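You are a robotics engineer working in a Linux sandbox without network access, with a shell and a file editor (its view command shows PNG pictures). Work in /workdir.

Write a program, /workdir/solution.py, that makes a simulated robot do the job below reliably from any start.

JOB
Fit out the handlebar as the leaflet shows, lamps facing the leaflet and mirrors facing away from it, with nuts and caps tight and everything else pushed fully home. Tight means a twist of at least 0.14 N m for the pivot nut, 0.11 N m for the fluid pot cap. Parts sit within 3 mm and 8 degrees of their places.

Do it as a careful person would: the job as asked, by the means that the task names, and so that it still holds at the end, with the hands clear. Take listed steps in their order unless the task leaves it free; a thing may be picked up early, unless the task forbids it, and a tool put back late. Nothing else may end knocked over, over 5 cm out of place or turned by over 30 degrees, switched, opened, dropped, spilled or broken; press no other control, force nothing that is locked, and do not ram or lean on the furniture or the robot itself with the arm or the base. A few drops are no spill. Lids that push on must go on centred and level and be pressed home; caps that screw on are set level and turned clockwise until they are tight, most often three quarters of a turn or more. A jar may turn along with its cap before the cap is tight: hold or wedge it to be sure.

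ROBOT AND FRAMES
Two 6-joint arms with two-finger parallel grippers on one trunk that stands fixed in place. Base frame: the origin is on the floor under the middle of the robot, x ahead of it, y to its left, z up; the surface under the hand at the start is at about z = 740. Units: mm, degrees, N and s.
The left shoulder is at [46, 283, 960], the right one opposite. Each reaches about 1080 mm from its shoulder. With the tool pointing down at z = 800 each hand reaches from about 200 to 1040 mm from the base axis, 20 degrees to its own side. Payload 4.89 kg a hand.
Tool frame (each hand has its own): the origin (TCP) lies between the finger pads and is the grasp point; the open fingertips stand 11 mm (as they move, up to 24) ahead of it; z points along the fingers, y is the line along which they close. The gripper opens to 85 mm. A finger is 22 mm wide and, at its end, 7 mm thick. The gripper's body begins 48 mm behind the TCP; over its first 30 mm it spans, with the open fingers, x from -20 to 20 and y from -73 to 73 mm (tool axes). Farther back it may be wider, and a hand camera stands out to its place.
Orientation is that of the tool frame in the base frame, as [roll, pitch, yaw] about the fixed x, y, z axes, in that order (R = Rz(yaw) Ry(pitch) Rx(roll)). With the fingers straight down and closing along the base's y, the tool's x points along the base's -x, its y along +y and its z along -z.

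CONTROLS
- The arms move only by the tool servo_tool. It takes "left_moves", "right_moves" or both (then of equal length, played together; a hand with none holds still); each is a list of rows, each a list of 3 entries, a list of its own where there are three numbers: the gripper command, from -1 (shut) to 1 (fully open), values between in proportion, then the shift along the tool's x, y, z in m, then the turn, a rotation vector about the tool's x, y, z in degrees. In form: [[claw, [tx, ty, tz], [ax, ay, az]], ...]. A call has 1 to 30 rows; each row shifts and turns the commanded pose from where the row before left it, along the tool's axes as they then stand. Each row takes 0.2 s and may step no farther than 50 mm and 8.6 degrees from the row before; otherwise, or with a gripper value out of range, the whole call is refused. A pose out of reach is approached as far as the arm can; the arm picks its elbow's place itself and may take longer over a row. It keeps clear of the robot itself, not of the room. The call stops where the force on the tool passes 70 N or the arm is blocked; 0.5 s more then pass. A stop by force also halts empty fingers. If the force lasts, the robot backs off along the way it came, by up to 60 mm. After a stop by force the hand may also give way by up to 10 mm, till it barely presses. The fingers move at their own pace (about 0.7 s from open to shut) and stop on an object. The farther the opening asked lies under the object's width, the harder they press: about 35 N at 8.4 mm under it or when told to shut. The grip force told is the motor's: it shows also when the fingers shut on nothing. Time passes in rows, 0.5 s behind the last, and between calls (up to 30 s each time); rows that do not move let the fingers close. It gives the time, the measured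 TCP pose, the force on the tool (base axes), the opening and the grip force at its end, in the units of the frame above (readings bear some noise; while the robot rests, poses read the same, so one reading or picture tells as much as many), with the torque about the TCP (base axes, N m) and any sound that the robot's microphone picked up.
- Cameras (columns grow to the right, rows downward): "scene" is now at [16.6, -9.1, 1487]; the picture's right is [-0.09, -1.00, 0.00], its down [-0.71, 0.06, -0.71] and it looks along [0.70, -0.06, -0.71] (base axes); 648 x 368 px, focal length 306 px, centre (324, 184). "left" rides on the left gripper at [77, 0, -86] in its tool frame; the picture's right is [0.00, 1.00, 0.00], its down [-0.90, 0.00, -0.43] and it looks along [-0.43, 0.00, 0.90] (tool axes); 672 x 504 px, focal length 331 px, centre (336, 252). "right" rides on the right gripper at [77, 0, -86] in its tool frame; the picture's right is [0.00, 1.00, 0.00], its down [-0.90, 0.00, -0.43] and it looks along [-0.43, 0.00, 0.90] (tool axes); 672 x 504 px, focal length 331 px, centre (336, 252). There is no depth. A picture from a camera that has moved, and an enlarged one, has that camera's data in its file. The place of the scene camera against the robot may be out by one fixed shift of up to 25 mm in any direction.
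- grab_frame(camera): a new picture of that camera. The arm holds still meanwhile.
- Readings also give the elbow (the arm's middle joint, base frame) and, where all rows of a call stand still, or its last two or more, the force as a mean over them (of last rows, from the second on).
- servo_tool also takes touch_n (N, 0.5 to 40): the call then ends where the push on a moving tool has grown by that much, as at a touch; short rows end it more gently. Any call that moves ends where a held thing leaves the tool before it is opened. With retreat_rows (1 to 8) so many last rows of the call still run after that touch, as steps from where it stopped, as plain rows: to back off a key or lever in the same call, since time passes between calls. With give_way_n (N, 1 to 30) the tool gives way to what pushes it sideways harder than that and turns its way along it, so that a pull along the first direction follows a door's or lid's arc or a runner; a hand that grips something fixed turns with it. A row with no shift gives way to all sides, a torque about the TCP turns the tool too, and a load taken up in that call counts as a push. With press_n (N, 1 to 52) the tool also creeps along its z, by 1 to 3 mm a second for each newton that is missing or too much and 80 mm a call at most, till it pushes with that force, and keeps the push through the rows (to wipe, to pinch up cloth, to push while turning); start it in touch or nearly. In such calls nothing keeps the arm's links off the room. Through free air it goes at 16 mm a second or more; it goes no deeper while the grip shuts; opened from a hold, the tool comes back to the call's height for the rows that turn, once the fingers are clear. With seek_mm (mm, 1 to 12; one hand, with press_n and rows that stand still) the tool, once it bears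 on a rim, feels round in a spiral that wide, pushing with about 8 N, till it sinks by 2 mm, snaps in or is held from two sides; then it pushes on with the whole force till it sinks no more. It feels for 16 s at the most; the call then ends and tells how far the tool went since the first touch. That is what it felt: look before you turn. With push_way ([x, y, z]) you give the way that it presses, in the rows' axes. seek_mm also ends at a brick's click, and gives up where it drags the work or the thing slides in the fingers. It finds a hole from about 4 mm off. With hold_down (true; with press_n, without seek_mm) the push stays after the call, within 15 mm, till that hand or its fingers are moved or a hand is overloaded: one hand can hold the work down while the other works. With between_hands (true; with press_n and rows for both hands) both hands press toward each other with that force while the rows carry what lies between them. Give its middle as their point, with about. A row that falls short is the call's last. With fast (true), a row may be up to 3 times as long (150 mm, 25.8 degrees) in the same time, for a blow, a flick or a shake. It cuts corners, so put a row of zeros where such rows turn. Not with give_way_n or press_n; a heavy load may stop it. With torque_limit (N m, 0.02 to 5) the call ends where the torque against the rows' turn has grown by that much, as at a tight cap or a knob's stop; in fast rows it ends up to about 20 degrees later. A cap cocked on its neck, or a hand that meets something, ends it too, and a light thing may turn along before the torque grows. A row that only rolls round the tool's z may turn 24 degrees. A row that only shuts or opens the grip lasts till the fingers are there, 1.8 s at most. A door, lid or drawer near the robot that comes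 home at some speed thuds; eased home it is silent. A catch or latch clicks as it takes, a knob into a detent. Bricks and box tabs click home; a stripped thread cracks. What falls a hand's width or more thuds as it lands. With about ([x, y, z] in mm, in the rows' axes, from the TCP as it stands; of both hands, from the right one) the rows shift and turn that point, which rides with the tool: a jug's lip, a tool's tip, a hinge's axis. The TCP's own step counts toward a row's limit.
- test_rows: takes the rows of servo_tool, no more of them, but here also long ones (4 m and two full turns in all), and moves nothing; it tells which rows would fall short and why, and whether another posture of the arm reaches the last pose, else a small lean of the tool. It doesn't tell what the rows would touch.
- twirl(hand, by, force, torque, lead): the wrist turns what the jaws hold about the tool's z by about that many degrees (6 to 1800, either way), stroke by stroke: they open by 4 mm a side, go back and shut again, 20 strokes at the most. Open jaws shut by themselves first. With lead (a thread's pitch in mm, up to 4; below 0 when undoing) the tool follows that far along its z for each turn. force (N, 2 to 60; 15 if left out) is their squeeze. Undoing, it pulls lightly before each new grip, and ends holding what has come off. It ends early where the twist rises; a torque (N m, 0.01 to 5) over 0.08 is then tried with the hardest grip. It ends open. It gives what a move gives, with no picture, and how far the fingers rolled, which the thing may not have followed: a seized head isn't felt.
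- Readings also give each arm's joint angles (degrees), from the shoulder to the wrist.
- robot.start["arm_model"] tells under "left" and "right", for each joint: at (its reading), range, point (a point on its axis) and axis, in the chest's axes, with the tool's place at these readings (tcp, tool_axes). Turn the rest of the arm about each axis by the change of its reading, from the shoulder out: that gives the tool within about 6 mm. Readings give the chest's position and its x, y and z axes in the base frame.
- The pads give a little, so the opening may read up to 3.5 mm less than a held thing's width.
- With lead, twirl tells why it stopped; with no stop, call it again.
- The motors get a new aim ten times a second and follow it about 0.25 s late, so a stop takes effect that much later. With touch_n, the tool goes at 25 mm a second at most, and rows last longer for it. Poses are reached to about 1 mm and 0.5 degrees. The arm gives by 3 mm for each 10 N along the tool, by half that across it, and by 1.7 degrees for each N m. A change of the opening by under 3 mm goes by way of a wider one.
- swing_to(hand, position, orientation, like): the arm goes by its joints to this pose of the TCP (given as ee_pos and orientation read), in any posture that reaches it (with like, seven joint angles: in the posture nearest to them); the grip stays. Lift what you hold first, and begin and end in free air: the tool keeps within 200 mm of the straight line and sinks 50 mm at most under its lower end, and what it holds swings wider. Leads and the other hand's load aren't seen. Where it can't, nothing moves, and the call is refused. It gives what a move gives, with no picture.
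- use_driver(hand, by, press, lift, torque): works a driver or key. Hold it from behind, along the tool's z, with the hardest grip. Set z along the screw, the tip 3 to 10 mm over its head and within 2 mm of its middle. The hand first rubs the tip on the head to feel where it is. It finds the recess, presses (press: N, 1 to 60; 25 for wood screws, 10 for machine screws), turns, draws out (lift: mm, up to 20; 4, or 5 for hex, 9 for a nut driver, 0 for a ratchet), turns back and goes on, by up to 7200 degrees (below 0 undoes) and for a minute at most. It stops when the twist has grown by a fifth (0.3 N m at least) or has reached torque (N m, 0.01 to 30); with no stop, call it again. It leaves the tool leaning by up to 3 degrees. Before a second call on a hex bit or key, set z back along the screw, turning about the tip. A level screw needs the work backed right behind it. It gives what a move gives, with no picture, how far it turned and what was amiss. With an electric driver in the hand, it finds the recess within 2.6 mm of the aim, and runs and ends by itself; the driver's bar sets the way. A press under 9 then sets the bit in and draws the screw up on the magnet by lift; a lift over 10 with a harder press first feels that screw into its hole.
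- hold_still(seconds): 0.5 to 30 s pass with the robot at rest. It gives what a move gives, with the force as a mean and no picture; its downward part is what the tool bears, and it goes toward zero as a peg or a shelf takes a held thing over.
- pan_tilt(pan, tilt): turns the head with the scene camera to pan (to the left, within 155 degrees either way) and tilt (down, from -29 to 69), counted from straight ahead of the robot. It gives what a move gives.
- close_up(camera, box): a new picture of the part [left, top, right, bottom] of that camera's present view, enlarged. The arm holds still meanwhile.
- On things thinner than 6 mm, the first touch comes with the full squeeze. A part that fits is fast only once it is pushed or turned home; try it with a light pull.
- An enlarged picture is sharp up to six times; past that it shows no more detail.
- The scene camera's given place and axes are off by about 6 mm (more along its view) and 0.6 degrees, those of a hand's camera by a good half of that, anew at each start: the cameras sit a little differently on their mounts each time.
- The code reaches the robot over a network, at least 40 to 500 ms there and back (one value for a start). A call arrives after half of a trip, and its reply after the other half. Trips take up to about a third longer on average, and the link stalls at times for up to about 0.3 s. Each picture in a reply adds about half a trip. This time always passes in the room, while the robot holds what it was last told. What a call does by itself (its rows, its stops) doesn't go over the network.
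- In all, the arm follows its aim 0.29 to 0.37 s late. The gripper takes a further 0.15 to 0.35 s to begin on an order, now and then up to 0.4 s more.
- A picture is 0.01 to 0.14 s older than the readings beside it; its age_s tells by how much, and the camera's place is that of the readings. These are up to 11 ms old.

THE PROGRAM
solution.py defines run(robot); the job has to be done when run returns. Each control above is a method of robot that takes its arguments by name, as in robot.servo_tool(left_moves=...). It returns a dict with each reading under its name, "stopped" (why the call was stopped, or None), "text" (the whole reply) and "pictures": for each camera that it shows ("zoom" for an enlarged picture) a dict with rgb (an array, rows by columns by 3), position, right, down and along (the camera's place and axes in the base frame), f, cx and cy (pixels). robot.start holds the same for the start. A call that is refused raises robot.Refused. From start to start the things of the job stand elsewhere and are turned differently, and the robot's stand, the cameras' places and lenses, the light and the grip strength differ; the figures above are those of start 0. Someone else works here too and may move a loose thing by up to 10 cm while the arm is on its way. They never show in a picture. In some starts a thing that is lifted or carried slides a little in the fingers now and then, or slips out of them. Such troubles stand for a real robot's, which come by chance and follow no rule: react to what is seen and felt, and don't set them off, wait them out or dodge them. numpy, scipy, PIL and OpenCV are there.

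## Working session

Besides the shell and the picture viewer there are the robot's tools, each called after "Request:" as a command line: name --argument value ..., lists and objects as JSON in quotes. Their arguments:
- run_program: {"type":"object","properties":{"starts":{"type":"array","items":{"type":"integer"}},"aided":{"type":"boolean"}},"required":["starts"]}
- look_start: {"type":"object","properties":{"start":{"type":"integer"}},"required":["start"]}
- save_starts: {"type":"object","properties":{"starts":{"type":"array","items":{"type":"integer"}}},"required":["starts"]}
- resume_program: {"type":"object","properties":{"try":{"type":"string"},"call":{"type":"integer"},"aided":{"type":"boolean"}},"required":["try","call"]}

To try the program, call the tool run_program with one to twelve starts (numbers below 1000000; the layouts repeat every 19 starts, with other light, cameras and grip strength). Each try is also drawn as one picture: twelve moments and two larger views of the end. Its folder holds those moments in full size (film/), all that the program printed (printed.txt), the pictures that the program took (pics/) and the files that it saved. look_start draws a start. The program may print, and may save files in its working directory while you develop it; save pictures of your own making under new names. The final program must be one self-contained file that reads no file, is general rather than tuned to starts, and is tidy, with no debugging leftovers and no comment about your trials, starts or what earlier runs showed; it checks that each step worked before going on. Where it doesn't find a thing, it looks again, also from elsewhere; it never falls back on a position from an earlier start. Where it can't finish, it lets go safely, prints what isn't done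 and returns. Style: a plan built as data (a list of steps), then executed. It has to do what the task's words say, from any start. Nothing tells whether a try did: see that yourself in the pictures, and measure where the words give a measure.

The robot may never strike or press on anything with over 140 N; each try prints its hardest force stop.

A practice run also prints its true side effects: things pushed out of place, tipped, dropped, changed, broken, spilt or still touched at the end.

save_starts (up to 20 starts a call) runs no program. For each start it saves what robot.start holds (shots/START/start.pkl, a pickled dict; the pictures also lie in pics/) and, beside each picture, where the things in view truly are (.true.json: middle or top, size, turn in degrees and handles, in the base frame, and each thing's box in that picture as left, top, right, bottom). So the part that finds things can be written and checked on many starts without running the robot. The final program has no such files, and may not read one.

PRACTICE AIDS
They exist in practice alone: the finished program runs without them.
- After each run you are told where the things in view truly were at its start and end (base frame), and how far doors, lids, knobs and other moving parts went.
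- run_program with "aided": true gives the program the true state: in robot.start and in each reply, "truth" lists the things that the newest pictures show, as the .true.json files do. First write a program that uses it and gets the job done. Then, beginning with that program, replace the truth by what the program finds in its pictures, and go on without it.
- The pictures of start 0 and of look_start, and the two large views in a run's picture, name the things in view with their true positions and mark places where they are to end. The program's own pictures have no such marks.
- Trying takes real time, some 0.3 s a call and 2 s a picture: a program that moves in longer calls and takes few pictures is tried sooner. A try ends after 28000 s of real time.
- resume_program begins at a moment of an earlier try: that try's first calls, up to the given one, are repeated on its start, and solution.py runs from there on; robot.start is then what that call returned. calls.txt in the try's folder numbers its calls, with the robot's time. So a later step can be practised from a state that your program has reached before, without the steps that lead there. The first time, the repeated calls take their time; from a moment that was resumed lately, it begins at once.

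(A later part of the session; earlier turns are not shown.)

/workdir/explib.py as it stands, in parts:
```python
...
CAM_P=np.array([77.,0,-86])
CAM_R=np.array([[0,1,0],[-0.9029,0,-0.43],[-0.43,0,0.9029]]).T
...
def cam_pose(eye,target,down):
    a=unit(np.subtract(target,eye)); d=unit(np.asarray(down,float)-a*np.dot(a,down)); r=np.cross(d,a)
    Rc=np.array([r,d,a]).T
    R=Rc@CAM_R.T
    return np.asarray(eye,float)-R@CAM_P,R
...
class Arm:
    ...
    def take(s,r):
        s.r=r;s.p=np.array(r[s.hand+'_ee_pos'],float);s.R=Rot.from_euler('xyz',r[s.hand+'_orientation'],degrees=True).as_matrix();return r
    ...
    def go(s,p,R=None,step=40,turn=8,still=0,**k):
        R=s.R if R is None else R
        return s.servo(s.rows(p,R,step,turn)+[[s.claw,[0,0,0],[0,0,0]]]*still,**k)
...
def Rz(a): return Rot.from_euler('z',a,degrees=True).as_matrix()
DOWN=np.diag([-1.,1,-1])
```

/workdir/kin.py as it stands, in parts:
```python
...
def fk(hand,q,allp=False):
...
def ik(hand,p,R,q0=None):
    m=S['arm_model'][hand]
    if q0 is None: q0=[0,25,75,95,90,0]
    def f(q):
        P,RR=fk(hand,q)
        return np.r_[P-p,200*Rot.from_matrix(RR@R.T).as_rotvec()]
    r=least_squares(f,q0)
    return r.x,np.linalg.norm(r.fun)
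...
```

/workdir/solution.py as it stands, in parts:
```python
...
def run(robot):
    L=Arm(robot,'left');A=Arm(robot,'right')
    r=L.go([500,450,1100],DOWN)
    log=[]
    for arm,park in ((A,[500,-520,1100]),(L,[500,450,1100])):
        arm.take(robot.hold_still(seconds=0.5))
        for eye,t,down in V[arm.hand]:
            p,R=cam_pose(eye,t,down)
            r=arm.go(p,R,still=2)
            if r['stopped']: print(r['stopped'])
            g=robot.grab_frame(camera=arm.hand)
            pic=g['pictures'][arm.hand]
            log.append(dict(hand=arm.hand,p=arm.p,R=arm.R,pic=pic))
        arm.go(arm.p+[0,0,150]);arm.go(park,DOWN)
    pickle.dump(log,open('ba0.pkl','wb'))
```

View /tmp/m.png

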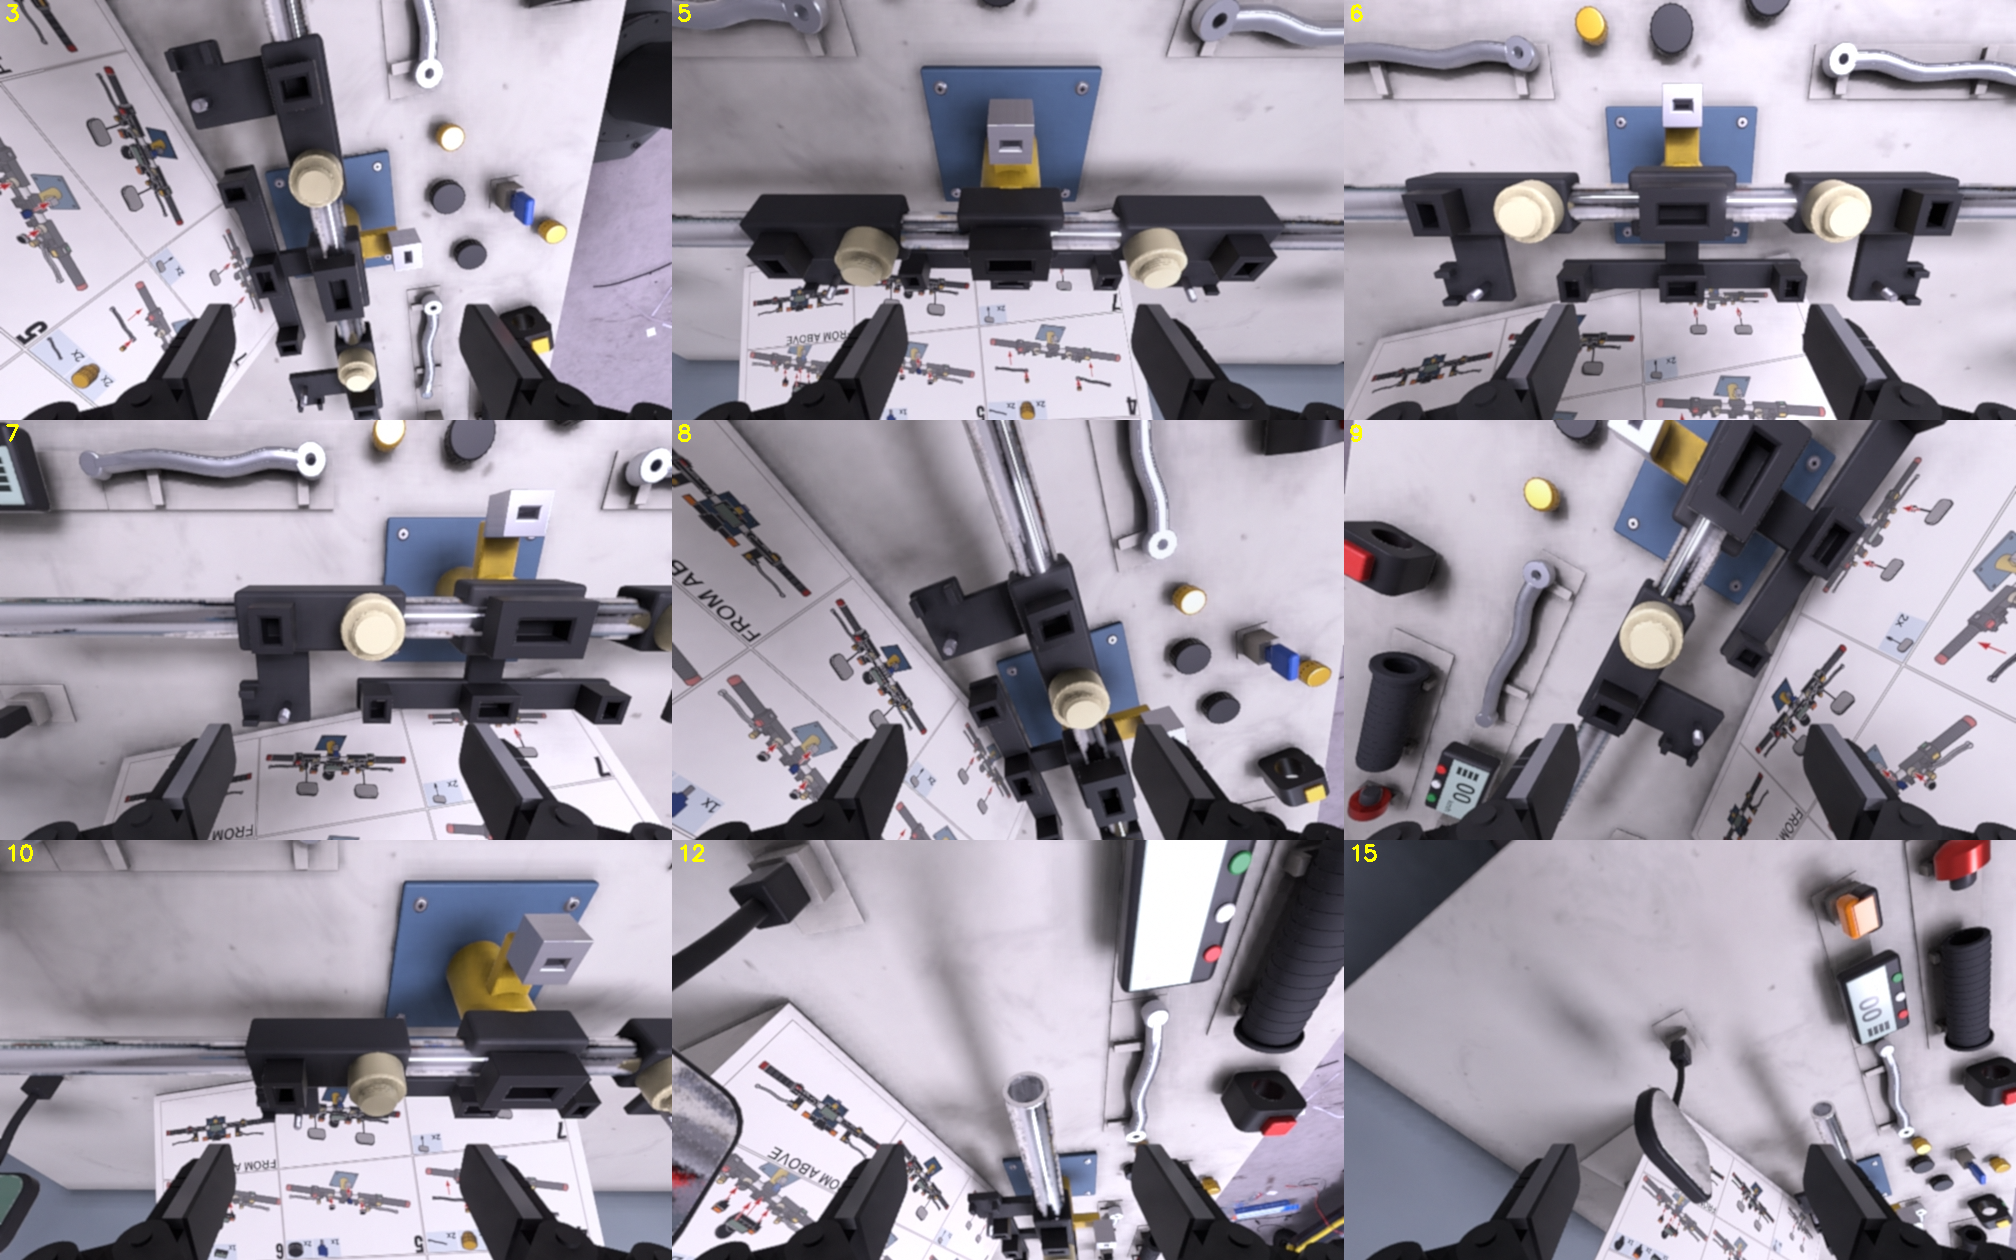

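View /tmp/m2.png

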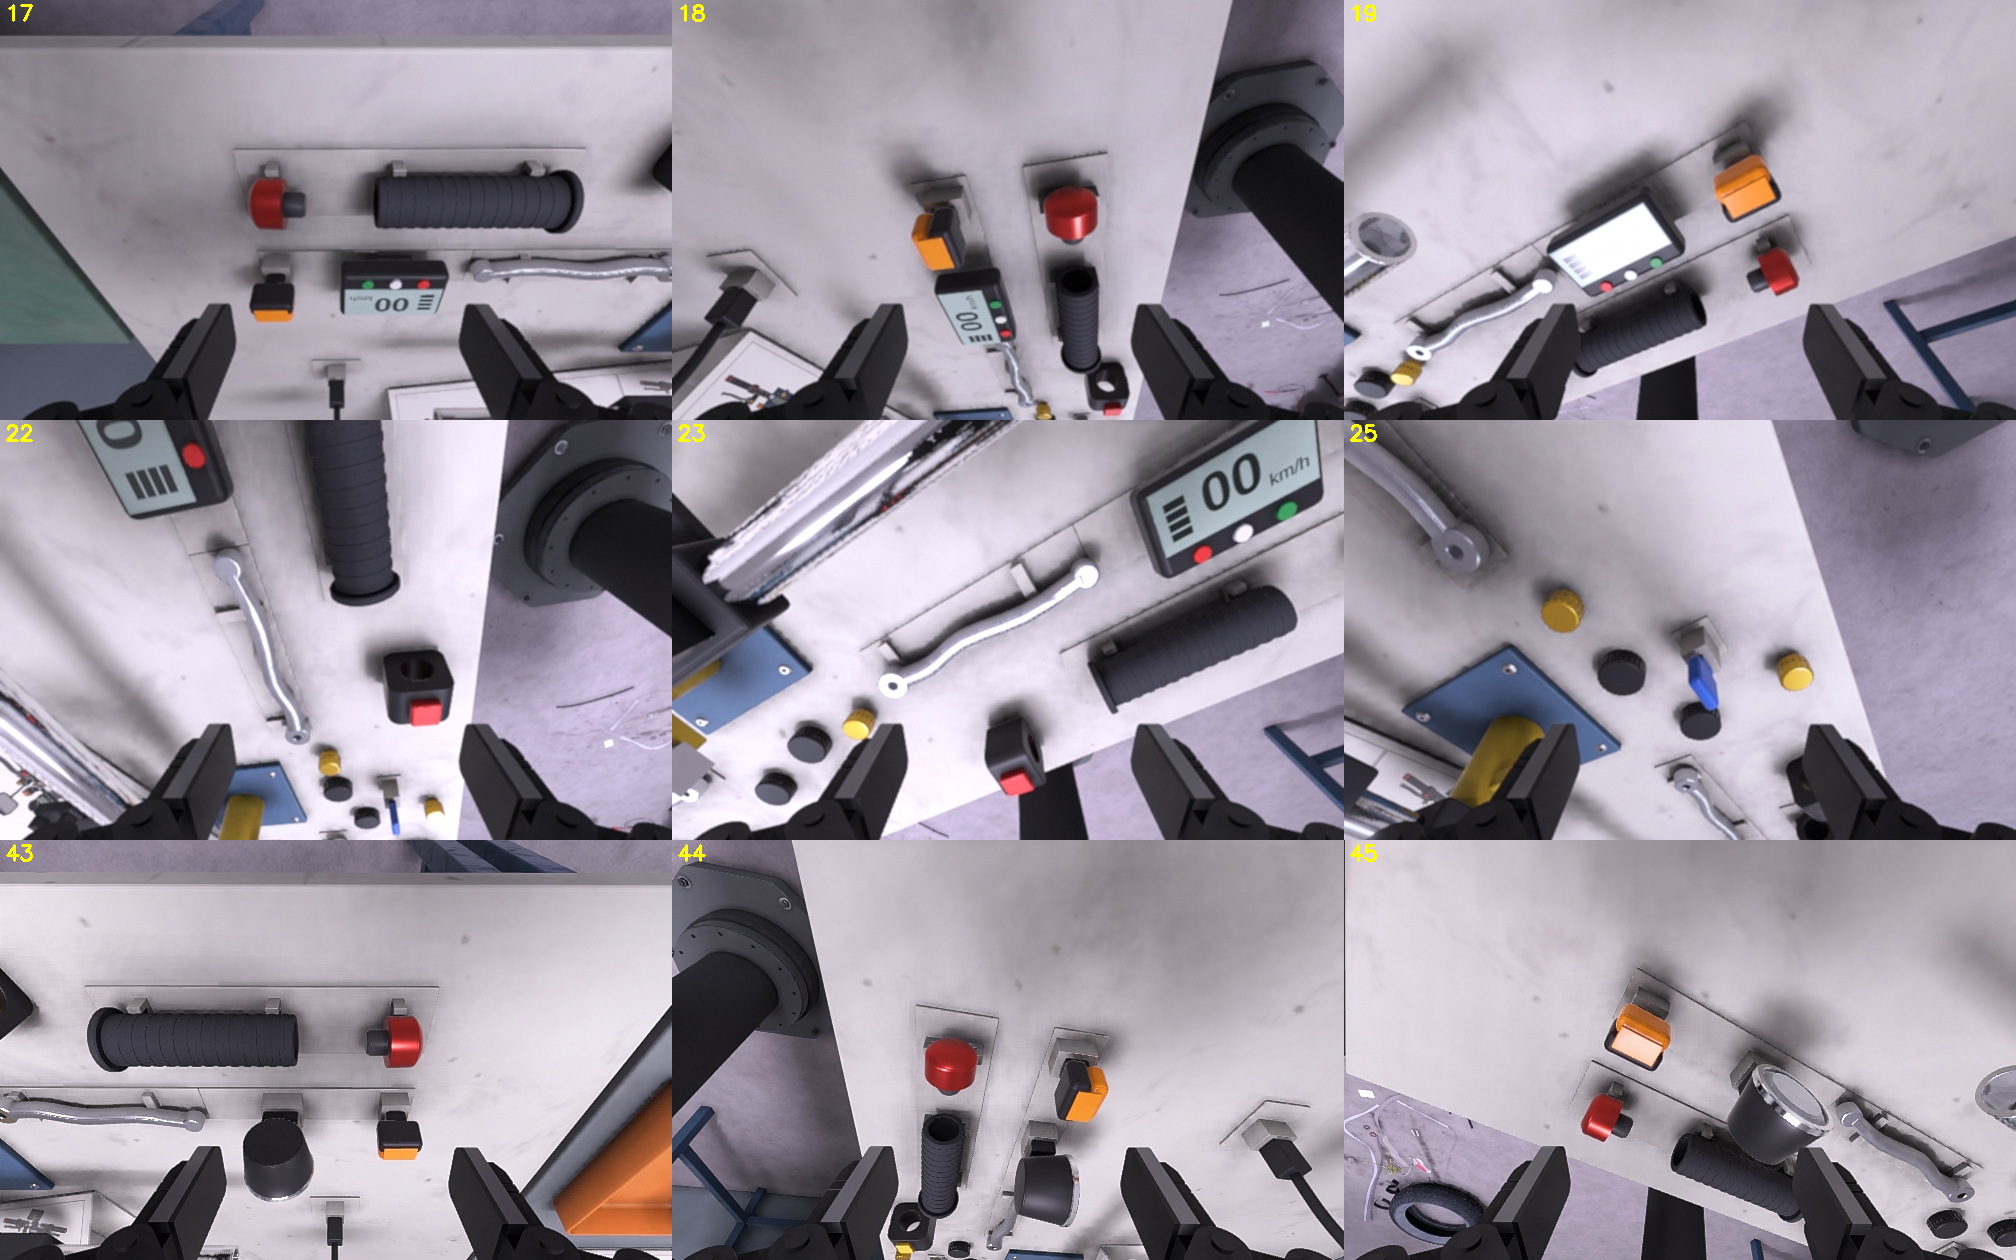

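```bash
cd /workdir; cat > ba.py <<'EOF'
import pickle,numpy as np,cv2,itertools,sys
from scipy.spatial.transform import Rotation as Rot
from scipy.optimize import least_squares
log=pickle.load(open('runs/008_start0/ba0.pkl','rb'))
sift=cv2.SIFT_create(3000,contrastThreshold=0.015)
mask=np.full((504,672),255,np.uint8)
cv2.fillPoly(mask,[np.array([[0,380],[130,370],[195,295],[245,295],[245,450],[440,450],[440,295],[500,295],[560,370],[672,380],[672,504],[0,504]])],0)
out={}
for hand in ('right','left'):
    E=[e for e in log if e['hand']==hand]
    F=[]
    for e in E:
        c=e['pic'];g=cv2.cvtColor(c['rgb'],cv2.COLOR_RGB2GRAY)
        k,d=sift.detectAndCompute(g,mask)
        F.append((np.array([x.pt for x in k])-0.25+0.5,d,np.array(c['position']),np.array([c['right'],c['down'],c['along']]).T))
    M=[]
    bf=cv2.BFMatcher()
    for i,j in itertools.combinations(range(len(E)),2):
        for a,b in bf.knnMatch(F[i][1],F[j][1],k=2):
            if a.distance<0.65*b.distance: M.append((i,j,*F[i][0][a.queryIdx],*F[j][0][a.trainIdx]))
    M=np.array(M);I=M[:,0].astype(int);J=M[:,1].astype(int)
    P=np.array([f[2] for f in F]);R=Rot.from_matrix(np.array([f[3] for f in F])).as_matrix()
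    def rays(x,idx,uv):
        q=(uv-[336+x[8],252+x[9]])/(331.4*(1+x[6]));q=q*(1+x[7]*(q**2).sum(1,keepdims=True))
        d=np.c_[q,np.ones(len(q))]@Rot.from_rotvec(x[3:6]).as_matrix().T
        d=np.einsum('nij,nj->ni',R[idx],d);return P[idx]+R[idx]@x[:3],d/np.linalg.norm(d,axis=1,keepdims=True)
    def res(x,sel,full=False):
        p1,d1=rays(x,I[sel],M[sel,2:4]);p2,d2=rays(x,J[sel],M[sel,4:6])
        n=np.cross(d1,d2);s=np.linalg.norm(n,axis=1);b=p2-p1
        t1=np.einsum('ni,ni->n',np.cross(b,d2),n)/s**2;t2=np.einsum('ni,ni->n',np.cross(b,d1),n)/s**2
        e=np.einsum('ni,ni->n',b,n)/s/np.hypot(t1,t2)*331
        return (e,p1+d1*t1[:,None],t1,t2) if full else e
    x=np.zeros(10);al=np.ones(len(M),bool)
    e,X,t1,t2=res(x,al,True);ok=(t1>80)&(t2>80)&(t1<500)&(t2<500)&(X[:,2]>725)
    for free in ([0,1,2,3,4,5],[0,1,2,3,4,5,6],[0,1,2,3,4,5,6,7],list(range(10))):
        x=np.zeros(10)
        for th in (10,3,1.5):
            sel=ok&(abs(res(x,al))<th)
            def f(y):
                z=np.zeros(10);z[free]=y;return res(z,sel)
            r=least_squares(f,x[free],loss='cauchy',f_scale=th/4,x_scale='jac');x[free]=r.x
        e,X,t1,t2=res(x,sel,True)
        sd=np.sqrt(np.diag(np.linalg.inv(r.jac.T@r.jac)))*np.median(abs(e))*1.5
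        print(hand,sel.sum(),'med',np.median(abs(e)).round(3),x[:3].round(2),np.degrees(x[3:6]).round(3),x[6:].round(4),'sd',sd[:3].round(2),'tablez',np.median(X[(X[:,2]<744),2]).round(2))
        out[hand,len(free)]=x.copy()
pickle.dump(out,open('cal0.pkl','wb'))
EOF
time python3 ba.py
```

```text
right 4045 med 0.147 [-4.25  1.56 -3.49] [ 0.253 -0.176 -0.006] [0. 0. 0. 0.] sd [0.04 0.04 0.04] tablez 740.04
right 4043 med 0.147 [-4.26  1.52 -3.69] [ 0.243 -0.175 -0.007] [0.0008 0.     0.     0.    ] sd [0.04 0.05 0.11] tablez 740.07
right 4043 med 0.146 [-4.26  1.53 -3.72] [ 0.245 -0.174 -0.007] [ 0.0008 -0.0003  0.      0.    ] sd [0.04 0.05 0.12] tablez 740.03
right 4043 med 0.147 [-4.28  1.5  -3.69] [ 0.266 -0.175 -0.007] [ 0.0005 -0.0004 -0.0247 -0.1686] sd [0.05 0.05 0.12] tablez 740.07
left 1618 med 0.155 [-0.66 -0.59 -3.46] [-0.146 -0.017 -0.309] [0. 0. 0. 0.] sd [0.07 0.07 0.07] tablez 739.98
left 1618 med 0.155 [-0.66 -0.59 -3.51] [-0.148 -0.017 -0.309] [0.0002 0.     0.     0.    ] sd [0.07 0.08 0.2 ] tablez 739.99
left 1618 med 0.156 [-0.67 -0.6  -3.47] [-0.15  -0.014 -0.308] [0.0002 0.0003 0.     0.    ] sd [0.08 0.08 0.21] tablez 739.99
left 1618 med 0.159 [-0.55 -0.63 -3.64] [-0.185  0.024 -0.311] [0.0011 0.0007 0.4076 0.2281] sd [0.09 0.09 0.22] tablez 739.91
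real	0m11.143s
user	0m18.450s
sys	0m0.756s
```

```bash
cd /workdir; cat > geo.py <<'EOF'
import pickle,numpy as np,cv2,json,glob
from scipy.spatial.transform import Rotation as Rot
cal=pickle.load(open('/workdir/cal0.pkl','rb'))
class V:
    def __init__(s,c,hand,x=None):
        x=cal[hand,6] if x is None else x
        R=Rot.from_matrix(np.array([c['right'],c['down'],c['along']]).T).as_matrix()
        s.p=np.array(c['position'])+R@x[:3];s.R=R@Rot.from_rotvec(x[3:6]).as_matrix();s.f=c['f'];s.c=np.array([c['cx'],c['cy']]);s.rgb=c['rgb']
    def proj(s,X):
        q=(np.asarray(X,float)-s.p)@s.R;return q[...,:2]/q[...,2:]*s.f+s.c
    def ray(s,u,v):
        d=s.R@np.array([(u-s.c[0])/s.f,(v-s.c[1])/s.f,1]);return d/np.linalg.norm(d)
    def onz(s,u,v,z,ax=2):
        d=s.ray(u,v);return s.p+d*(z-s.p[ax])/d[ax]
    def sample(s,X):
        uv=(s.proj(X)-0.5).astype(np.float32);return cv2.remap(s.rgb,uv[...,0],uv[...,1],cv2.INTER_CUBIC)
def load(f,hand,x=None):
    c=json.load(open(f.replace('.png','.json')));c['rgb']=cv2.imread(f)[:,:,::-1].copy();return V(c,hand,x)
def tri(obs):
    A=np.zeros((3,3));b=np.zeros(3);rs=[]
    for c,u,v in obs:
        d=c.ray(u,v);M=np.eye(3)-np.outer(d,d);A+=M;b+=M@c.p;rs.append((M,c.p))
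    x=np.linalg.solve(A,b);return x.round(1),[round(float(np.linalg.norm(M@(x-p))),2) for M,p in rs]
def grid(x0,x1,y0,y1,z,s):
    xs=x1-(np.arange(int((x1-x0)*s))+.5)/s;ys=y1-(np.arange(int((y1-y0)*s))+.5)/s
    X,Y=np.meshgrid(xs,ys,indexing='ij');return np.dstack([X,Y,np.full_like(X,z)])
def gam(im,g): return (255*(im/255.)**g).astype(np.uint8)
def ortho(v,x0,x1,y0,y1,z,s=8,g=0.6,tick=10,label=''):
    im=gam(v.sample(grid(x0,x1,y0,y1,z,s)),g)[:,:,::-1].copy()
    for x in np.arange(np.ceil(x0/tick)*tick,x1,tick):
        r=int((x1-x)*s);cv2.line(im,(0,r),(8,r),(0,255,0));cv2.putText(im,'%d'%x,(9,r+4),0,0.35,(0,200,0))
        for y in np.arange(np.ceil(y0/tick)*tick,y1,tick): cv2.circle(im,(int((y1-y)*s),r),1,(0,0,255),-1)
    for y in np.arange(np.ceil(y0/tick)*tick,y1,tick):
        c=int((y1-y)*s);cv2.line(im,(c,0),(c,8),(0,255,0));cv2.putText(im,'%d'%y,(c-12,20),0,0.35,(0,200,0))
    cv2.putText(im,label,(40,im.shape[0]-6),0,0.5,(0,255,255))
    return im
def sweep(vs,x0,x1,y0,y1,zs):
    sc=[]
    for z in zs:
        G=grid(x0,x1,y0,y1,z,3);A=[]
        for v in vs:
            g=np.log(v.sample(G).mean(2).astype(np.float32)+8);g=cv2.GaussianBlur(g,(0,0),1)
            m=np.dstack([cv2.Sobel(g,-1,1,0),cv2.Sobel(g,-1,0,1)]);m=np.hypot(m[...,0],m[...,1]);m=np.minimum(m,np.percentile(m,95));m-=m.mean();A.append(m.ravel()/(np.linalg.norm(m)+1e-9))
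        A=np.array(A);C=A@A.T;sc.append((C.sum()-len(A))/len(A)/(len(A)-1))
    return zs[int(np.argmax(sc))],round(max(sc),2)
def tile(ims,out,cols):
    h=max(i.shape[0] for i in ims);w=max(i.shape[1] for i in ims)
    ims=[cv2.copyMakeBorder(i,0,h-i.shape[0]+2,0,w-i.shape[1]+2,0) for i in ims]
    while len(ims)%cols: ims.append(ims[0]*0)
    cv2.imwrite(out,np.vstack([np.hstack(ims[i:i+cols]) for i in range(0,len(ims),cols)]))
log=pickle.load(open('/workdir/runs/008_start0/ba0.pkl','rb'))
VS=[V(e['pic'],e['hand']) for e in log]
EOF
python3 - <<'EOF'
from geo import *
v=VS
def t(*a): return tri([(v[i],u,w) for i,u,w in a])
print('screws',t((5,269,88),(6,277,122),(7,403,114),(10,420,64),(3,377,166)))
print('screws',t((5,411,88),(6,398,122),(10,573,63)))
print('key',t((5,339,145),(6,339,104),(7,529,92),(10,556,122),(3,408,257)))
print('potR',t((5,184,268),(6,176,216),(7,373,213),(8,410,290),(9,305,220),(3,316,184)))
print('potL',t((5,490,269),(6,499,216),(3,355,377)))
print('mirR',t((5,100,264),(6,80,214),(7,270,209),(8,383,203),(9,262,291),(3,295,87),(10,283,256)))
print('disp',t((5,338,265),(6,338,214),(7,545,209),(9,402,44),(3,341,295),(10,533,254)))
print('studR',t((6,124,297),(7,284,297),(8,277,229),(9,353,322),(3,198,106)))
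print('indR',t((6,228,290),(7,375,289),(8,317,289),(9,405,238),(3,234,191)))
print('head',t((6,337,290),(7,497,289),(8,349,366),(9,492,122),(3,264,281)))
print('barend',t((12,356,248),(15,481,270)))
EOF
```

```text
screws (array([696.5, -87. , 746.9]), [0.37, 0.41, 0.21, 0.28, 0.24])
screws (array([695.9,   9.2, 748. ]), [0.37, 0.43, 0.28])
key (array([687.1, -39. , 831.1]), [0.32, 0.48, 0.32, 0.39, 0.35])
potR (array([ 739. , -119.8,  870.3]), [2.56, 0.17, 0.84, 0.84, 1.32, 0.63])
potL (array([741.1,  43.3, 866.5]), [0.96, 1.1, 0.69])
mirR (array([ 738.8, -168. ,  867.6]), [1.18, 0.91, 0.47, 1.06, 2.42, 1.1, 1.42])
disp (array([738.6, -39.1, 867.2]), [0.43, 0.59, 0.13, 1.69, 0.8, 0.63])
studR (array([ 794.6, -167.5,  853.2]), [1.06, 1.22, 0.74, 0.23, 0.44])
indR (array([ 798.2, -112.1,  834.2]), [1.34, 0.58, 2.25, 0.59, 0.81])
head (array([799. , -38. , 835.1]), [1.76, 1.84, 0.48, 1.49, 1.08])
barend (array([ 737.8, -344.6,  845.4]), [0.91, 0.91])
```

```bash
cd /workdir; python3 - <<'EOF'
from geo import *
v=VS
zs=np.arange(820,885,0.5)
R=[v[i] for i in (1,2,3,4,6,7,8,9,10)];Lh=[v[i] for i in (27,28,29,30,32,33,34,35,36)];C=[v[i] for i in (0,1,2,3,4,6,7,9,26,27,28,29,30,32,33,35)]
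for n,vs,b in (('key',C,(676,698,-50,-28)),('disp',C,(724,754,-62,-16)),('potR',R,(724,754,-135,-105)),('potL',Lh,(724,754,27,57)),('mirR',R,(725,753,-181,-156)),('mirL',Lh,(725,753,78,104)),('head',C,(788,810,-54,-24)),('indR',R,(788,810,-122,-102)),('indL',Lh,(788,810,24,44)),('studR',R,(789,800,-173,-162)),('studL',Lh,(789,800,84,95))):
    print(n,sweep(vs,*b,zs))
print('plate',sweep([v[i] for i in (0,1,2,5,6,7,26,27,28,31,32)],680,705,-104,-75,np.arange(738,756,.5)))
tile([ortho(v[6],670,820,-210,130,867,5,label='6 z867'),ortho(v[32],670,820,-210,130,835,5,label='32 z835')],'/tmp/m.png',1)
EOF
```

```text
key (np.float64(832.0), np.float32(0.5))
disp (np.float64(867.0), np.float32(0.53))
potR (np.float64(867.0), np.float32(0.52))
potL (np.float64(867.0), np.float32(0.36))
mirR (np.float64(868.0), np.float32(0.29))
mirL (np.float64(868.0), np.float32(0.44))
head (np.float64(837.0), np.float32(0.57))
indR (np.float64(836.5), np.float32(0.55))
indL (np.float64(837.0), np.float32(0.55))
studR (np.float64(844.5), np.float32(0.49))
studL (np.float64(845.5), np.float32(0.48))
plate (np.float64(744.0), np.float32(0.58))
```

View /tmp/m.png

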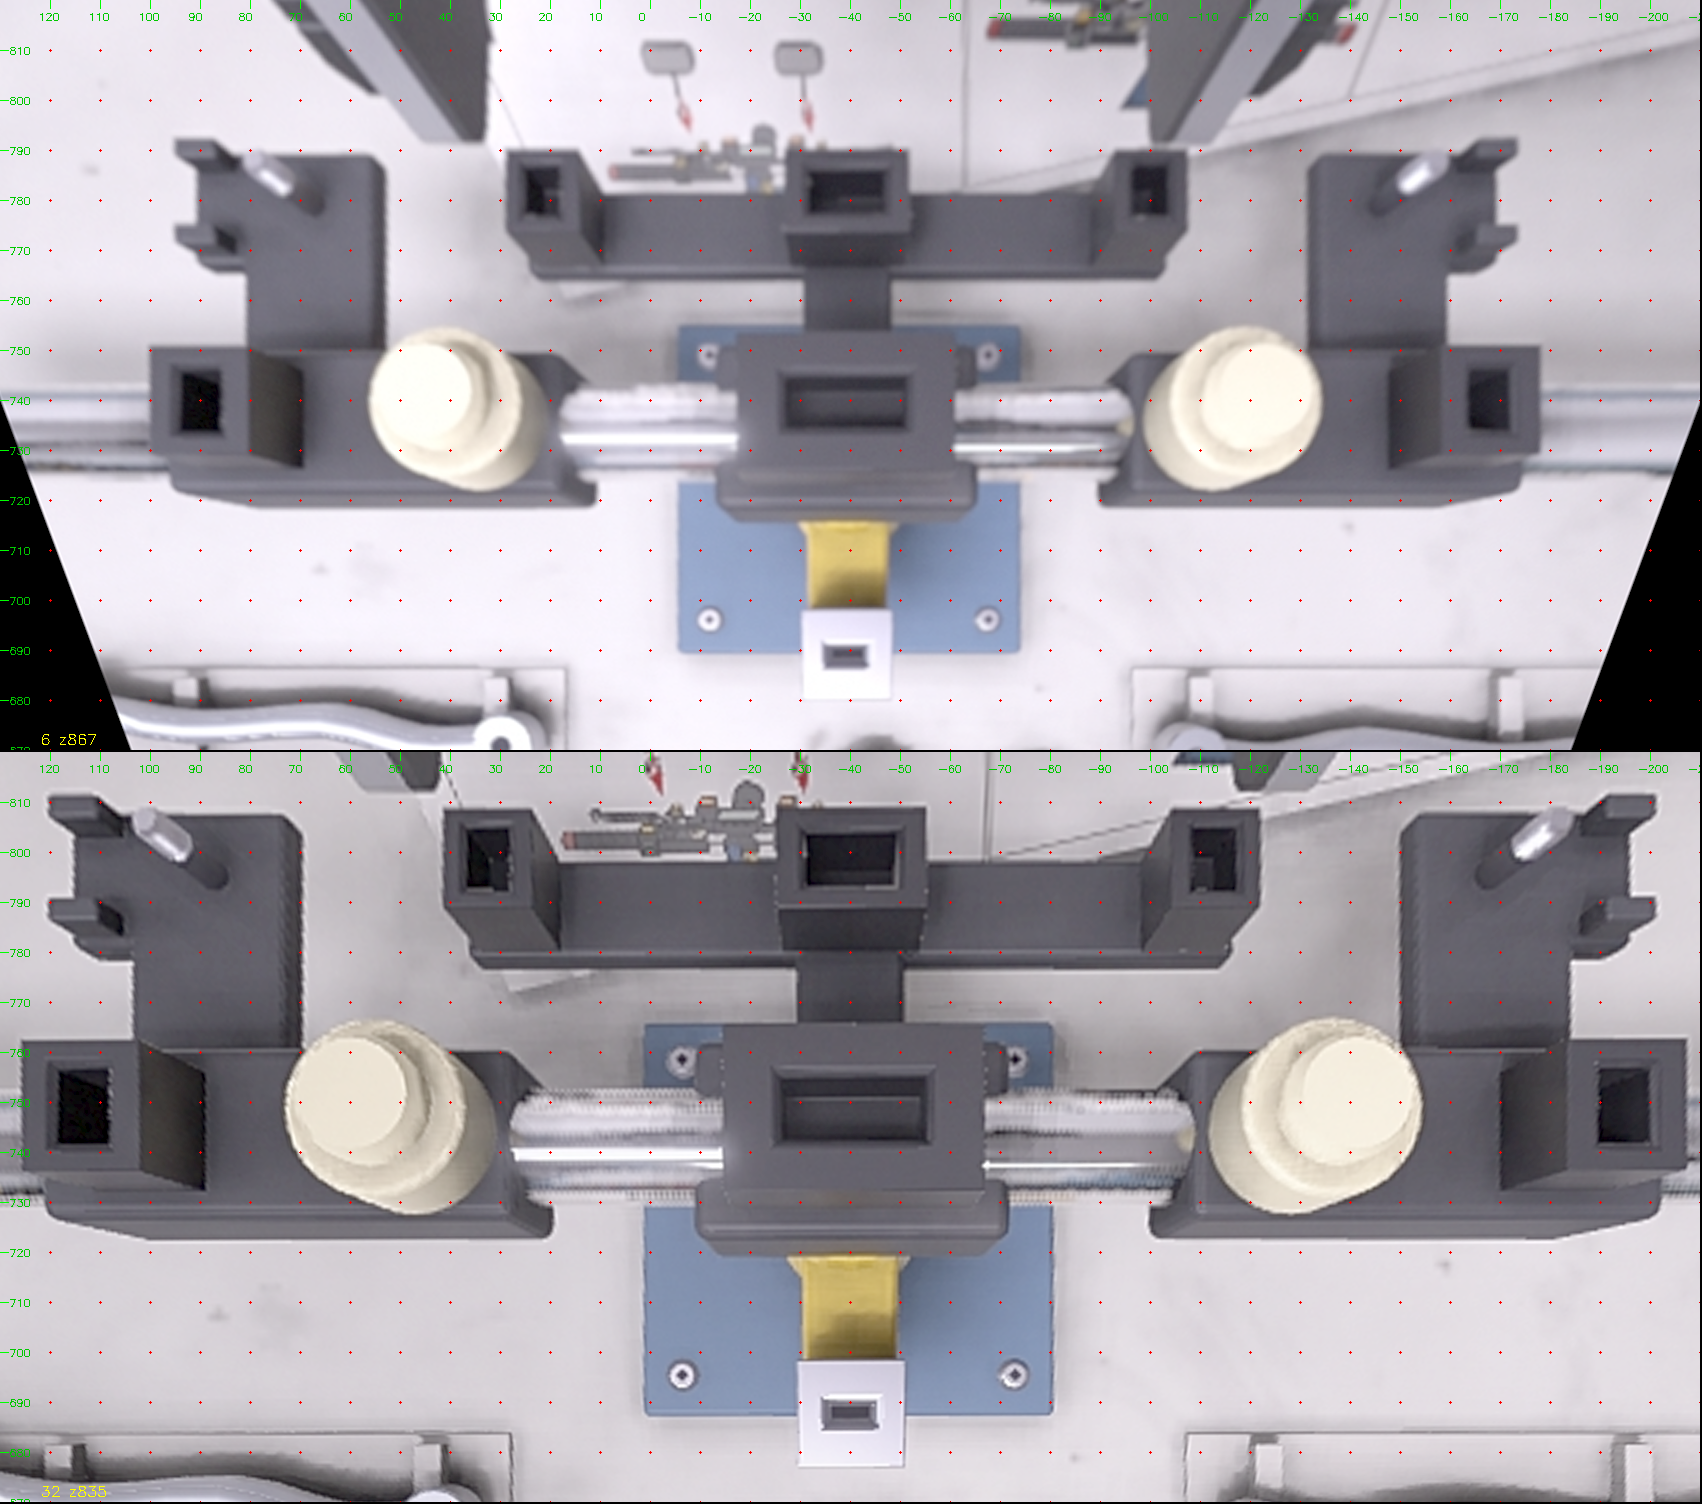

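```bash
cd /workdir; cat >> explib.py <<'EOF'
def zoom_at(robot,hand,p,R,X,rad):
    Rc=R@CAM_R;q=(np.asarray(X,float)-(p+R@CAM_P))@Rc
    u=q[0]/q[2]*331.4+336+(8 if hand=='right' else 0);v=q[1]/q[2]*331.4+252;h=max(42,rad*331.4/q[2]);w=h*4/3
    u=np.clip(u,w,672-w);v=np.clip(v,h,504-h)
    return robot.close_up(camera=hand,box=[int(u-w),int(v-h),int(u+w),int(v+h)])['pictures']['zoom']
def view(target,dist,elev,az):
    d=np.array([np.cos(np.radians(elev))*np.cos(np.radians(az)),np.cos(np.radians(elev))*np.sin(np.radians(az)),-np.sin(np.radians(elev))])
    eye=np.array(target)-dist*d
    down=Rz(az)@np.array([np.sin(np.radians(elev)),0,np.cos(np.radians(elev))])
    return cam_pose(eye,target,down)
EOF
cat explib.py > solution.py; cat >> solution.py <<'EOF'
def run(robot):
    L=Arm(robot,'left');A=Arm(robot,'right')
    r=L.go([500,450,1100],DOWN)
    log=[]
    P=dict(rpod=((551,-198,765),40),ypod=((551,126,765),40),nut=((634,-103,750),20),cap=((635,-47,747),25),key=((580,-40,765),32),
      wR=((580,-456,764),28),gR=((579,-338,764),55),indR=((659,-468,768),36),disp=((658,-378,760),45),levR=((651,-228,755),68),head=((660,298,782),50),mirR=((846,-420,770),40),mirRh=((846,-420,890),55),
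      studR=((795,-175,835),30),potR=((740,-121,858),25),smirR=((740,-169,860),25),endR=((740,-340,835),25),sdisp=((740,-40,865),30),skey=((688,-40,830),20),shead=((799,-40,835),25),sindR=((799,-112,835),20),levL=((660,148,755),68),studL=((795,95,835),30),endL=((740,260,835),25))
    S={'right':[(((600,-170,760),260,88,0),'rpod nut levR'),(((590,-170,760),260,40,0),'rpod nut key levR'),(((580,-170,760),270,35,75),'rpod key cap'),
        (((600,-60,760),240,88,0),'key cap'),
        (((620,-400,760),260,88,0),'wR gR indR disp'),(((620,-420,760),270,40,0),'wR gR indR disp'),(((620,-440,760),250,25,85),'wR indR disp'),
        (((780,-400,800),330,35,0),'mirR mirRh endR'),(((800,-420,820),300,30,70),'mirR mirRh endR'),
        (((770,-190,840),230,25,80),'studR potR smirR sindR'),(((760,-140,840),210,75,0),'studR potR smirR sindR'),(((745,-60,840),210,75,0),'sdisp skey shead'),(((750,-140,840),260,35,0),'studR potR smirR skey')],
       'left':[(((600,130,760),260,88,0),'ypod levL'),(((580,130,760),260,40,0),'ypod levL'),(((560,130,760),250,30,-80),'ypod'),(((660,298,780),240,88,0),'head'),(((660,298,780),270,38,0),'head'),(((660,298,780),260,30,-88),'head'),
          (((750,200,840),230,25,-80),'endL studL'),(((760,160,840),230,75,0),'endL studL')]}
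    for arm,park in ((A,[500,-520,1100]),(L,[500,450,1100])):
        arm.take(robot.hold_still(seconds=0.5))
        for v,names in S[arm.hand]:
            p,R=view(*v)
            if abs(v[3])>60 or arm.p[2]<900: arm.go([p[0]*.5+arm.p[0]*.5,p[1]*.5+arm.p[1]*.5,990],Rot.from_matrix([R,arm.R]).mean().as_matrix())
            r=arm.go(p,R,still=2)
            print(names,np.round(p),arm.p,r['stopped'])
            for n in names.split():
                log.append(dict(hand=arm.hand,name=n,pic=zoom_at(robot,arm.hand,arm.p,arm.R,*P[n])))
        arm.go(arm.p+[0,0,150]);arm.go(park,DOWN)
    pickle.dump(log,open('z0.pkl','wb'))
EOF
python3 - <<'EOF'
import re
from kin import *
from explib import *
src=open('solution.py').read()
S=eval(src[src.index("S={'right'")+2:src.index("    for arm,park")])
for h in S:
    for v,n in S[h]:
        p,R=view(*v);q,e=ik(h,p,R);P,RR,pts=fk(h,q,True);print(h,v,np.round(p),np.round(q),round(e,1),np.round(pts[3]),np.round(pts[5]))
EOF
```

```text
right ((600, -170, 760), 260, 88, 0) [ 627. -170.  910.] [10. 34. 77. 88. 86.  9.] 0.0 [ 655. -311. 1172.] [ 684. -170. 1041.]
right ((590, -170, 760), 260, 40, 0) [ 497. -170.  881.] [ 18.  10. 134. 167.  97.  16.] 0.0 [ 348. -319. 1061.] [ 438. -170. 1010.]
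right ((580, -170, 760), 270, 35, 75) [ 551. -278.  878.] [-14.  11. 127. 139.  60. -88.] 0.0 [ 393. -493. 1087.] [ 533. -346. 1002.]
right ((600, -60, 760), 240, 88, 0) [628. -60. 890.] [18. 41. 68. 87. 83. 17.] 0.0 [ 676. -210. 1150.] [ 685.  -60. 1021.]
right ((620, -400, 760), 260, 88, 0) [ 647. -400.  910.] [-10.  31.  82.  90.  94.  -9.] 0.0 [ 632. -510. 1172.] [ 704. -400. 1041.]
right ((620, -420, 760), 270, 40, 0) [ 519. -420.  887.] [-22.   1. 143. 167.  81. -20.] 0.0 [ 285. -503. 1068.] [ 460. -420. 1016.]
right ((620, -440, 760), 250, 25, 85) [ 610. -552.  848.] [ -41.   29.  102.  105.   59. -133.] 0.0 [ 446. -743. 1078.] [ 602. -642.  958.]
right ((780, -400, 800), 330, 35, 0) [ 619. -400.  952.] [-15.   6. 127. 162.  83. -13.] 0.0 [ 382. -500. 1115.] [ 549. -400. 1076.]
right ((800, -420, 820), 300, 30, 70) [ 750. -559.  943.] [ -34.   32.   82.  105.   57. -106.] 0.0 [ 550. -738. 1158.] [ 722. -634. 1060.]
right ((770, -190, 840), 230, 25, 80) [ 754. -283.  920.] [-13.  32.  91. 120.  51. -94.] 0.0 [ 601. -536. 1111.] [ 738. -372. 1029.]
right ((760, -140, 840), 210, 75, 0) [ 766. -140.  944.] [11. 45. 53. 88. 88. 11.] 0.0 [ 737. -283. 1200.] [ 792. -140. 1084.]
right ((745, -60, 840), 210, 75, 0) [751. -60. 944.] [17. 49. 47. 86. 87. 16.] 0.0 [ 737. -210. 1200.] [ 777.  -60. 1084.]
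right ((750, -140, 840), 260, 35, 0) [ 646. -140.  952.] [ 17.  19. 110. 158.  98.  15.] 0.0 [ 479. -287. 1115.] [ 576. -140. 1076.]
left ((600, 130, 760), 260, 88, 0) [627. 130. 910.] [13. 36. 74. 87. 85. 12.] 0.0 [ 662.  274. 1171.] [ 684.  130. 1041.]
left ((580, 130, 760), 260, 40, 0) [487. 130. 881.] [ 24.  12. 131. 166. 100.  22.] 0.0 [ 353.  283. 1063.] [ 428.  130. 1010.]
left ((560, 130, 760), 250, 30, -80) [542. 233. 858.] [-10.  14. 129. 143.  55. -91.] 0.0 [ 397.  475. 1058.] [528. 312. 975.]
left ((660, 298, 780), 240, 88, 0) [688. 298. 910.] [-1. 38. 71. 85. 90. -1.] 0.0 [ 691.  423. 1172.] [ 745.  298. 1041.]
left ((660, 298, 780), 270, 38, 0) [555. 298. 904.] [ -2.   7. 135. 168.  89.  -2.] 0.0 [ 353.  422. 1076.] [ 491.  298. 1031.]
left ((660, 298, 780), 260, 30, -88) [656. 411. 883.] [ -25.   25.  102.  112.   59. -117.] 0.0 [ 510.  622. 1108.] [ 653.  491. 1000.]
left ((750, 200, 840), 230, 25, -80) [734. 293. 920.] [-14.  29.  95. 120.  51. -95.] 0.0 [ 579.  543. 1113.] [ 718.  382. 1029.]
left ((760, 160, 840), 230, 75, 0) [761. 160. 964.] [ 9. 43. 54. 87. 88.  9.] 0.0 [ 728.  301. 1220.] [ 786.  160. 1103.]
```

Request:
run_program --starts '[0]'

```text
start 0: the program ran to its end; ended at 120 s after 95 calls; force stops 0; side effects: none; picture: runs/009_start0/film.png
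truly, at the start (base frame, mm): ribbed grip middle [579.0, 258.0, 764.0], turned 180.0 degrees; brake lever middle [660.0, 148.0, 755.0], turned 90.0 degrees; ribbed grip middle [579.0, -338.0, 764.0], turned 0.0 degrees; brake lever middle [651.0, -228.0, 755.0], turned -94.0 degrees; bar-end weight middle [580.0, 376.0, 764.0], turned -180.0 degrees; yellow-button switch pod middle [551.0, 126.0, 764.0], turned -167.0 degrees; bar-end weight middle [580.0, -456.0, 764.0], turned 0.0 degrees; red-button switch pod middle [551.0, -198.0, 766.0], turned -4.0 degrees; handlebar mirror middle [846.0, 340.0, 836.0], turned -90.0 degrees; pivot nut middle [535.0, 5.0, 750.0], turned -73.0 degrees; fluid pot cap middle [635.0, -47.0, 747.0], turned -87.0 degrees; indicator lamp middle [659.0, 388.0, 770.0], turned -90.0 degrees; handlebar mirror middle [846.0, -420.0, 836.0], turned -90.0 degrees; pivot nut middle [634.0, -103.0, 750.0], turned -88.0 degrees; fluid pot cap middle [612.0, 21.0, 747.0], turned -64.0 degrees; indicator lamp middle [659.0, -468.0, 770.0], turned -90.0 degrees
truly, at the end (base frame, mm): ribbed grip middle [579.0, 258.0, 764.0], turned 180.0 degrees; brake lever middle [660.0, 148.0, 755.0], turned 90.0 degrees; ribbed grip middle [579.0, -338.0, 764.0], turned 0.0 degrees; brake lever middle [651.0, -228.0, 755.0], turned -94.0 degrees; bar-end weight middle [580.0, 376.0, 764.0], turned -180.0 degrees; yellow-button switch pod middle [551.0, 126.0, 764.0], turned -167.0 degrees; bar-end weight middle [580.0, -456.0, 764.0], turned 0.0 degrees; red-button switch pod middle [551.0, -198.0, 766.0], turned -4.0 degrees; handlebar mirror middle [846.0, 340.0, 836.0], turned -90.0 degrees; pivot nut middle [535.0, 5.0, 750.0], turned -73.0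 degrees; fluid pot cap middle [635.0, -47.0, 747.0], turned -87.0 degrees; indicator lamp middle [659.0, 388.0, 770.0], turned -90.0 degrees; handlebar mirror middle [846.0, -420.0, 836.0], turned -90.0 degrees; pivot nut middle [634.0, -103.0, 750.0], turned -88.0 degrees; fluid pot cap middle [612.0, 21.0, 747.0], turned -64.0 degrees; indicator lamp middle [659.0, -468.0, 770.0], turned -90.0 degrees
rpod nut levR [ 627. -170.  910.] [ 626.1 -169.6  911.2] None
rpod nut key levR [ 497. -170.  881.] [ 498.7 -169.8  880.6] None
rpod key cap [ 551. -278.  878.] [ 552.6 -280.3  878.2] None
key cap [628. -60. 890.] [627.6 -61.1 892.4] None
wR gR indR disp [ 647. -400.  910.] [ 646.8 -395.3  910.2] None
wR gR indR disp [ 519. -420.  887.] [ 519.3 -421.2  887.4] None
wR indR disp [ 610. -552.  848.] [ 609.1 -551.7  851.3] None
mirR mirRh endR [ 619. -400.  952.] [ 616.6 -399.8  952.9] None
mirR mirRh endR [ 750. -559.  943.] [ 749.7 -560.2  941.7] None
studR potR smirR sindR [ 754. -283.  920.] [ 758.2 -286.8  920.3] None
studR potR smirR sindR [ 766. -140.  944.] [ 762.5 -138.6  944.8] None
sdisp skey shead [751. -60. 944.] [750.7 -59.8 944. ] None
studR potR smirR skey [ 646. -140.  952.] [ 647.8 -139.4  955.1] None
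ypod levL [627. 130. 910.] [627.  130.5 911.5] None
ypod levL [487. 130. 881.] [487.  128.1 879.9] None
ypod [542. 233. 858.] [542.3 232.7 860.4] None
head [688. 298. 910.] [688.  298.9 906.4] None
head [555. 298. 904.] [555.  298.6 904. ] None
head [656. 411. 883.] [658.  412.6 884.7] None
endL studL [734. 293. 920.] [733.5 295.9 920.6] None
endL studL [761. 160. 964.] [760.9 155.6 959.7] None
```

```bash
cd /workdir; cat >> geo.py <<'EOF'
Z=pickle.load(open('/workdir/runs/009_start0/z0.pkl','rb'))
ZV={}
for e in Z: ZV.setdefault(e['name'],[]).append(V(e['pic'],e['hand']))
def plane(v,ax,val,r0,r1,s=7,g=0.6,tick=10,label=''):
    """ax: 'x' -> rows z, cols -y ; 'y' -> rows z, cols x ; 'z' -> rows x, cols -y"""
    a=r0[1]-(np.arange(int((r0[1]-r0[0])*s))+.5)/s
    b=(np.arange(int((r1[1]-r1[0])*s))+.5)/s
    b=r1[0]+b if ax=='y' else r1[1]-b
    A,B=np.meshgrid(a,b,indexing='ij');C=np.full_like(A,val)
    X=np.dstack({'x':[C,B,A],'y':[B,C,A],'z':[A,B,C]}[ax])
    im=gam(v.sample(X),g)[:,:,::-1].copy()
    col=lambda y:int((y-r1[0])*s) if ax=='y' else int((r1[1]-y)*s)
    for x in np.arange(np.ceil(r0[0]/tick)*tick,r0[1],tick):
        r=int((r0[1]-x)*s);cv2.putText(im,'%d'%x,(1,r+4),0,0.35,(0,160,0))
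        for y in np.arange(np.ceil(r1[0]/tick)*tick,r1[1],tick): cv2.circle(im,(col(y),r),1,(0,0,255),-1)
    for y in np.arange(np.ceil(r1[0]/tick)*tick,r1[1],tick): cv2.putText(im,'%d'%y,(col(y)-12,10),0,0.35,(0,160,0))
    cv2.putText(im,f'{label} {ax}={val}',(30,im.shape[0]-6),0,0.5,(255,0,255))
    return im
EOF
python3 - <<'EOF'
from geo import *
ims=[]
for n in ('rpod','ypod','key','head','indR','wR'):
    for v in ZV[n]:
        im=cv2.resize(gam(v.rgb[::-1,::-1,::-1],0.7),(336,252),interpolation=cv2.INTER_AREA);cv2.putText(im,n,(3,14),0,.5,(255,0,255));ims.append(im)
tile(ims,'/tmp/m.png',6)
EOF
```

```text
(no output)
```

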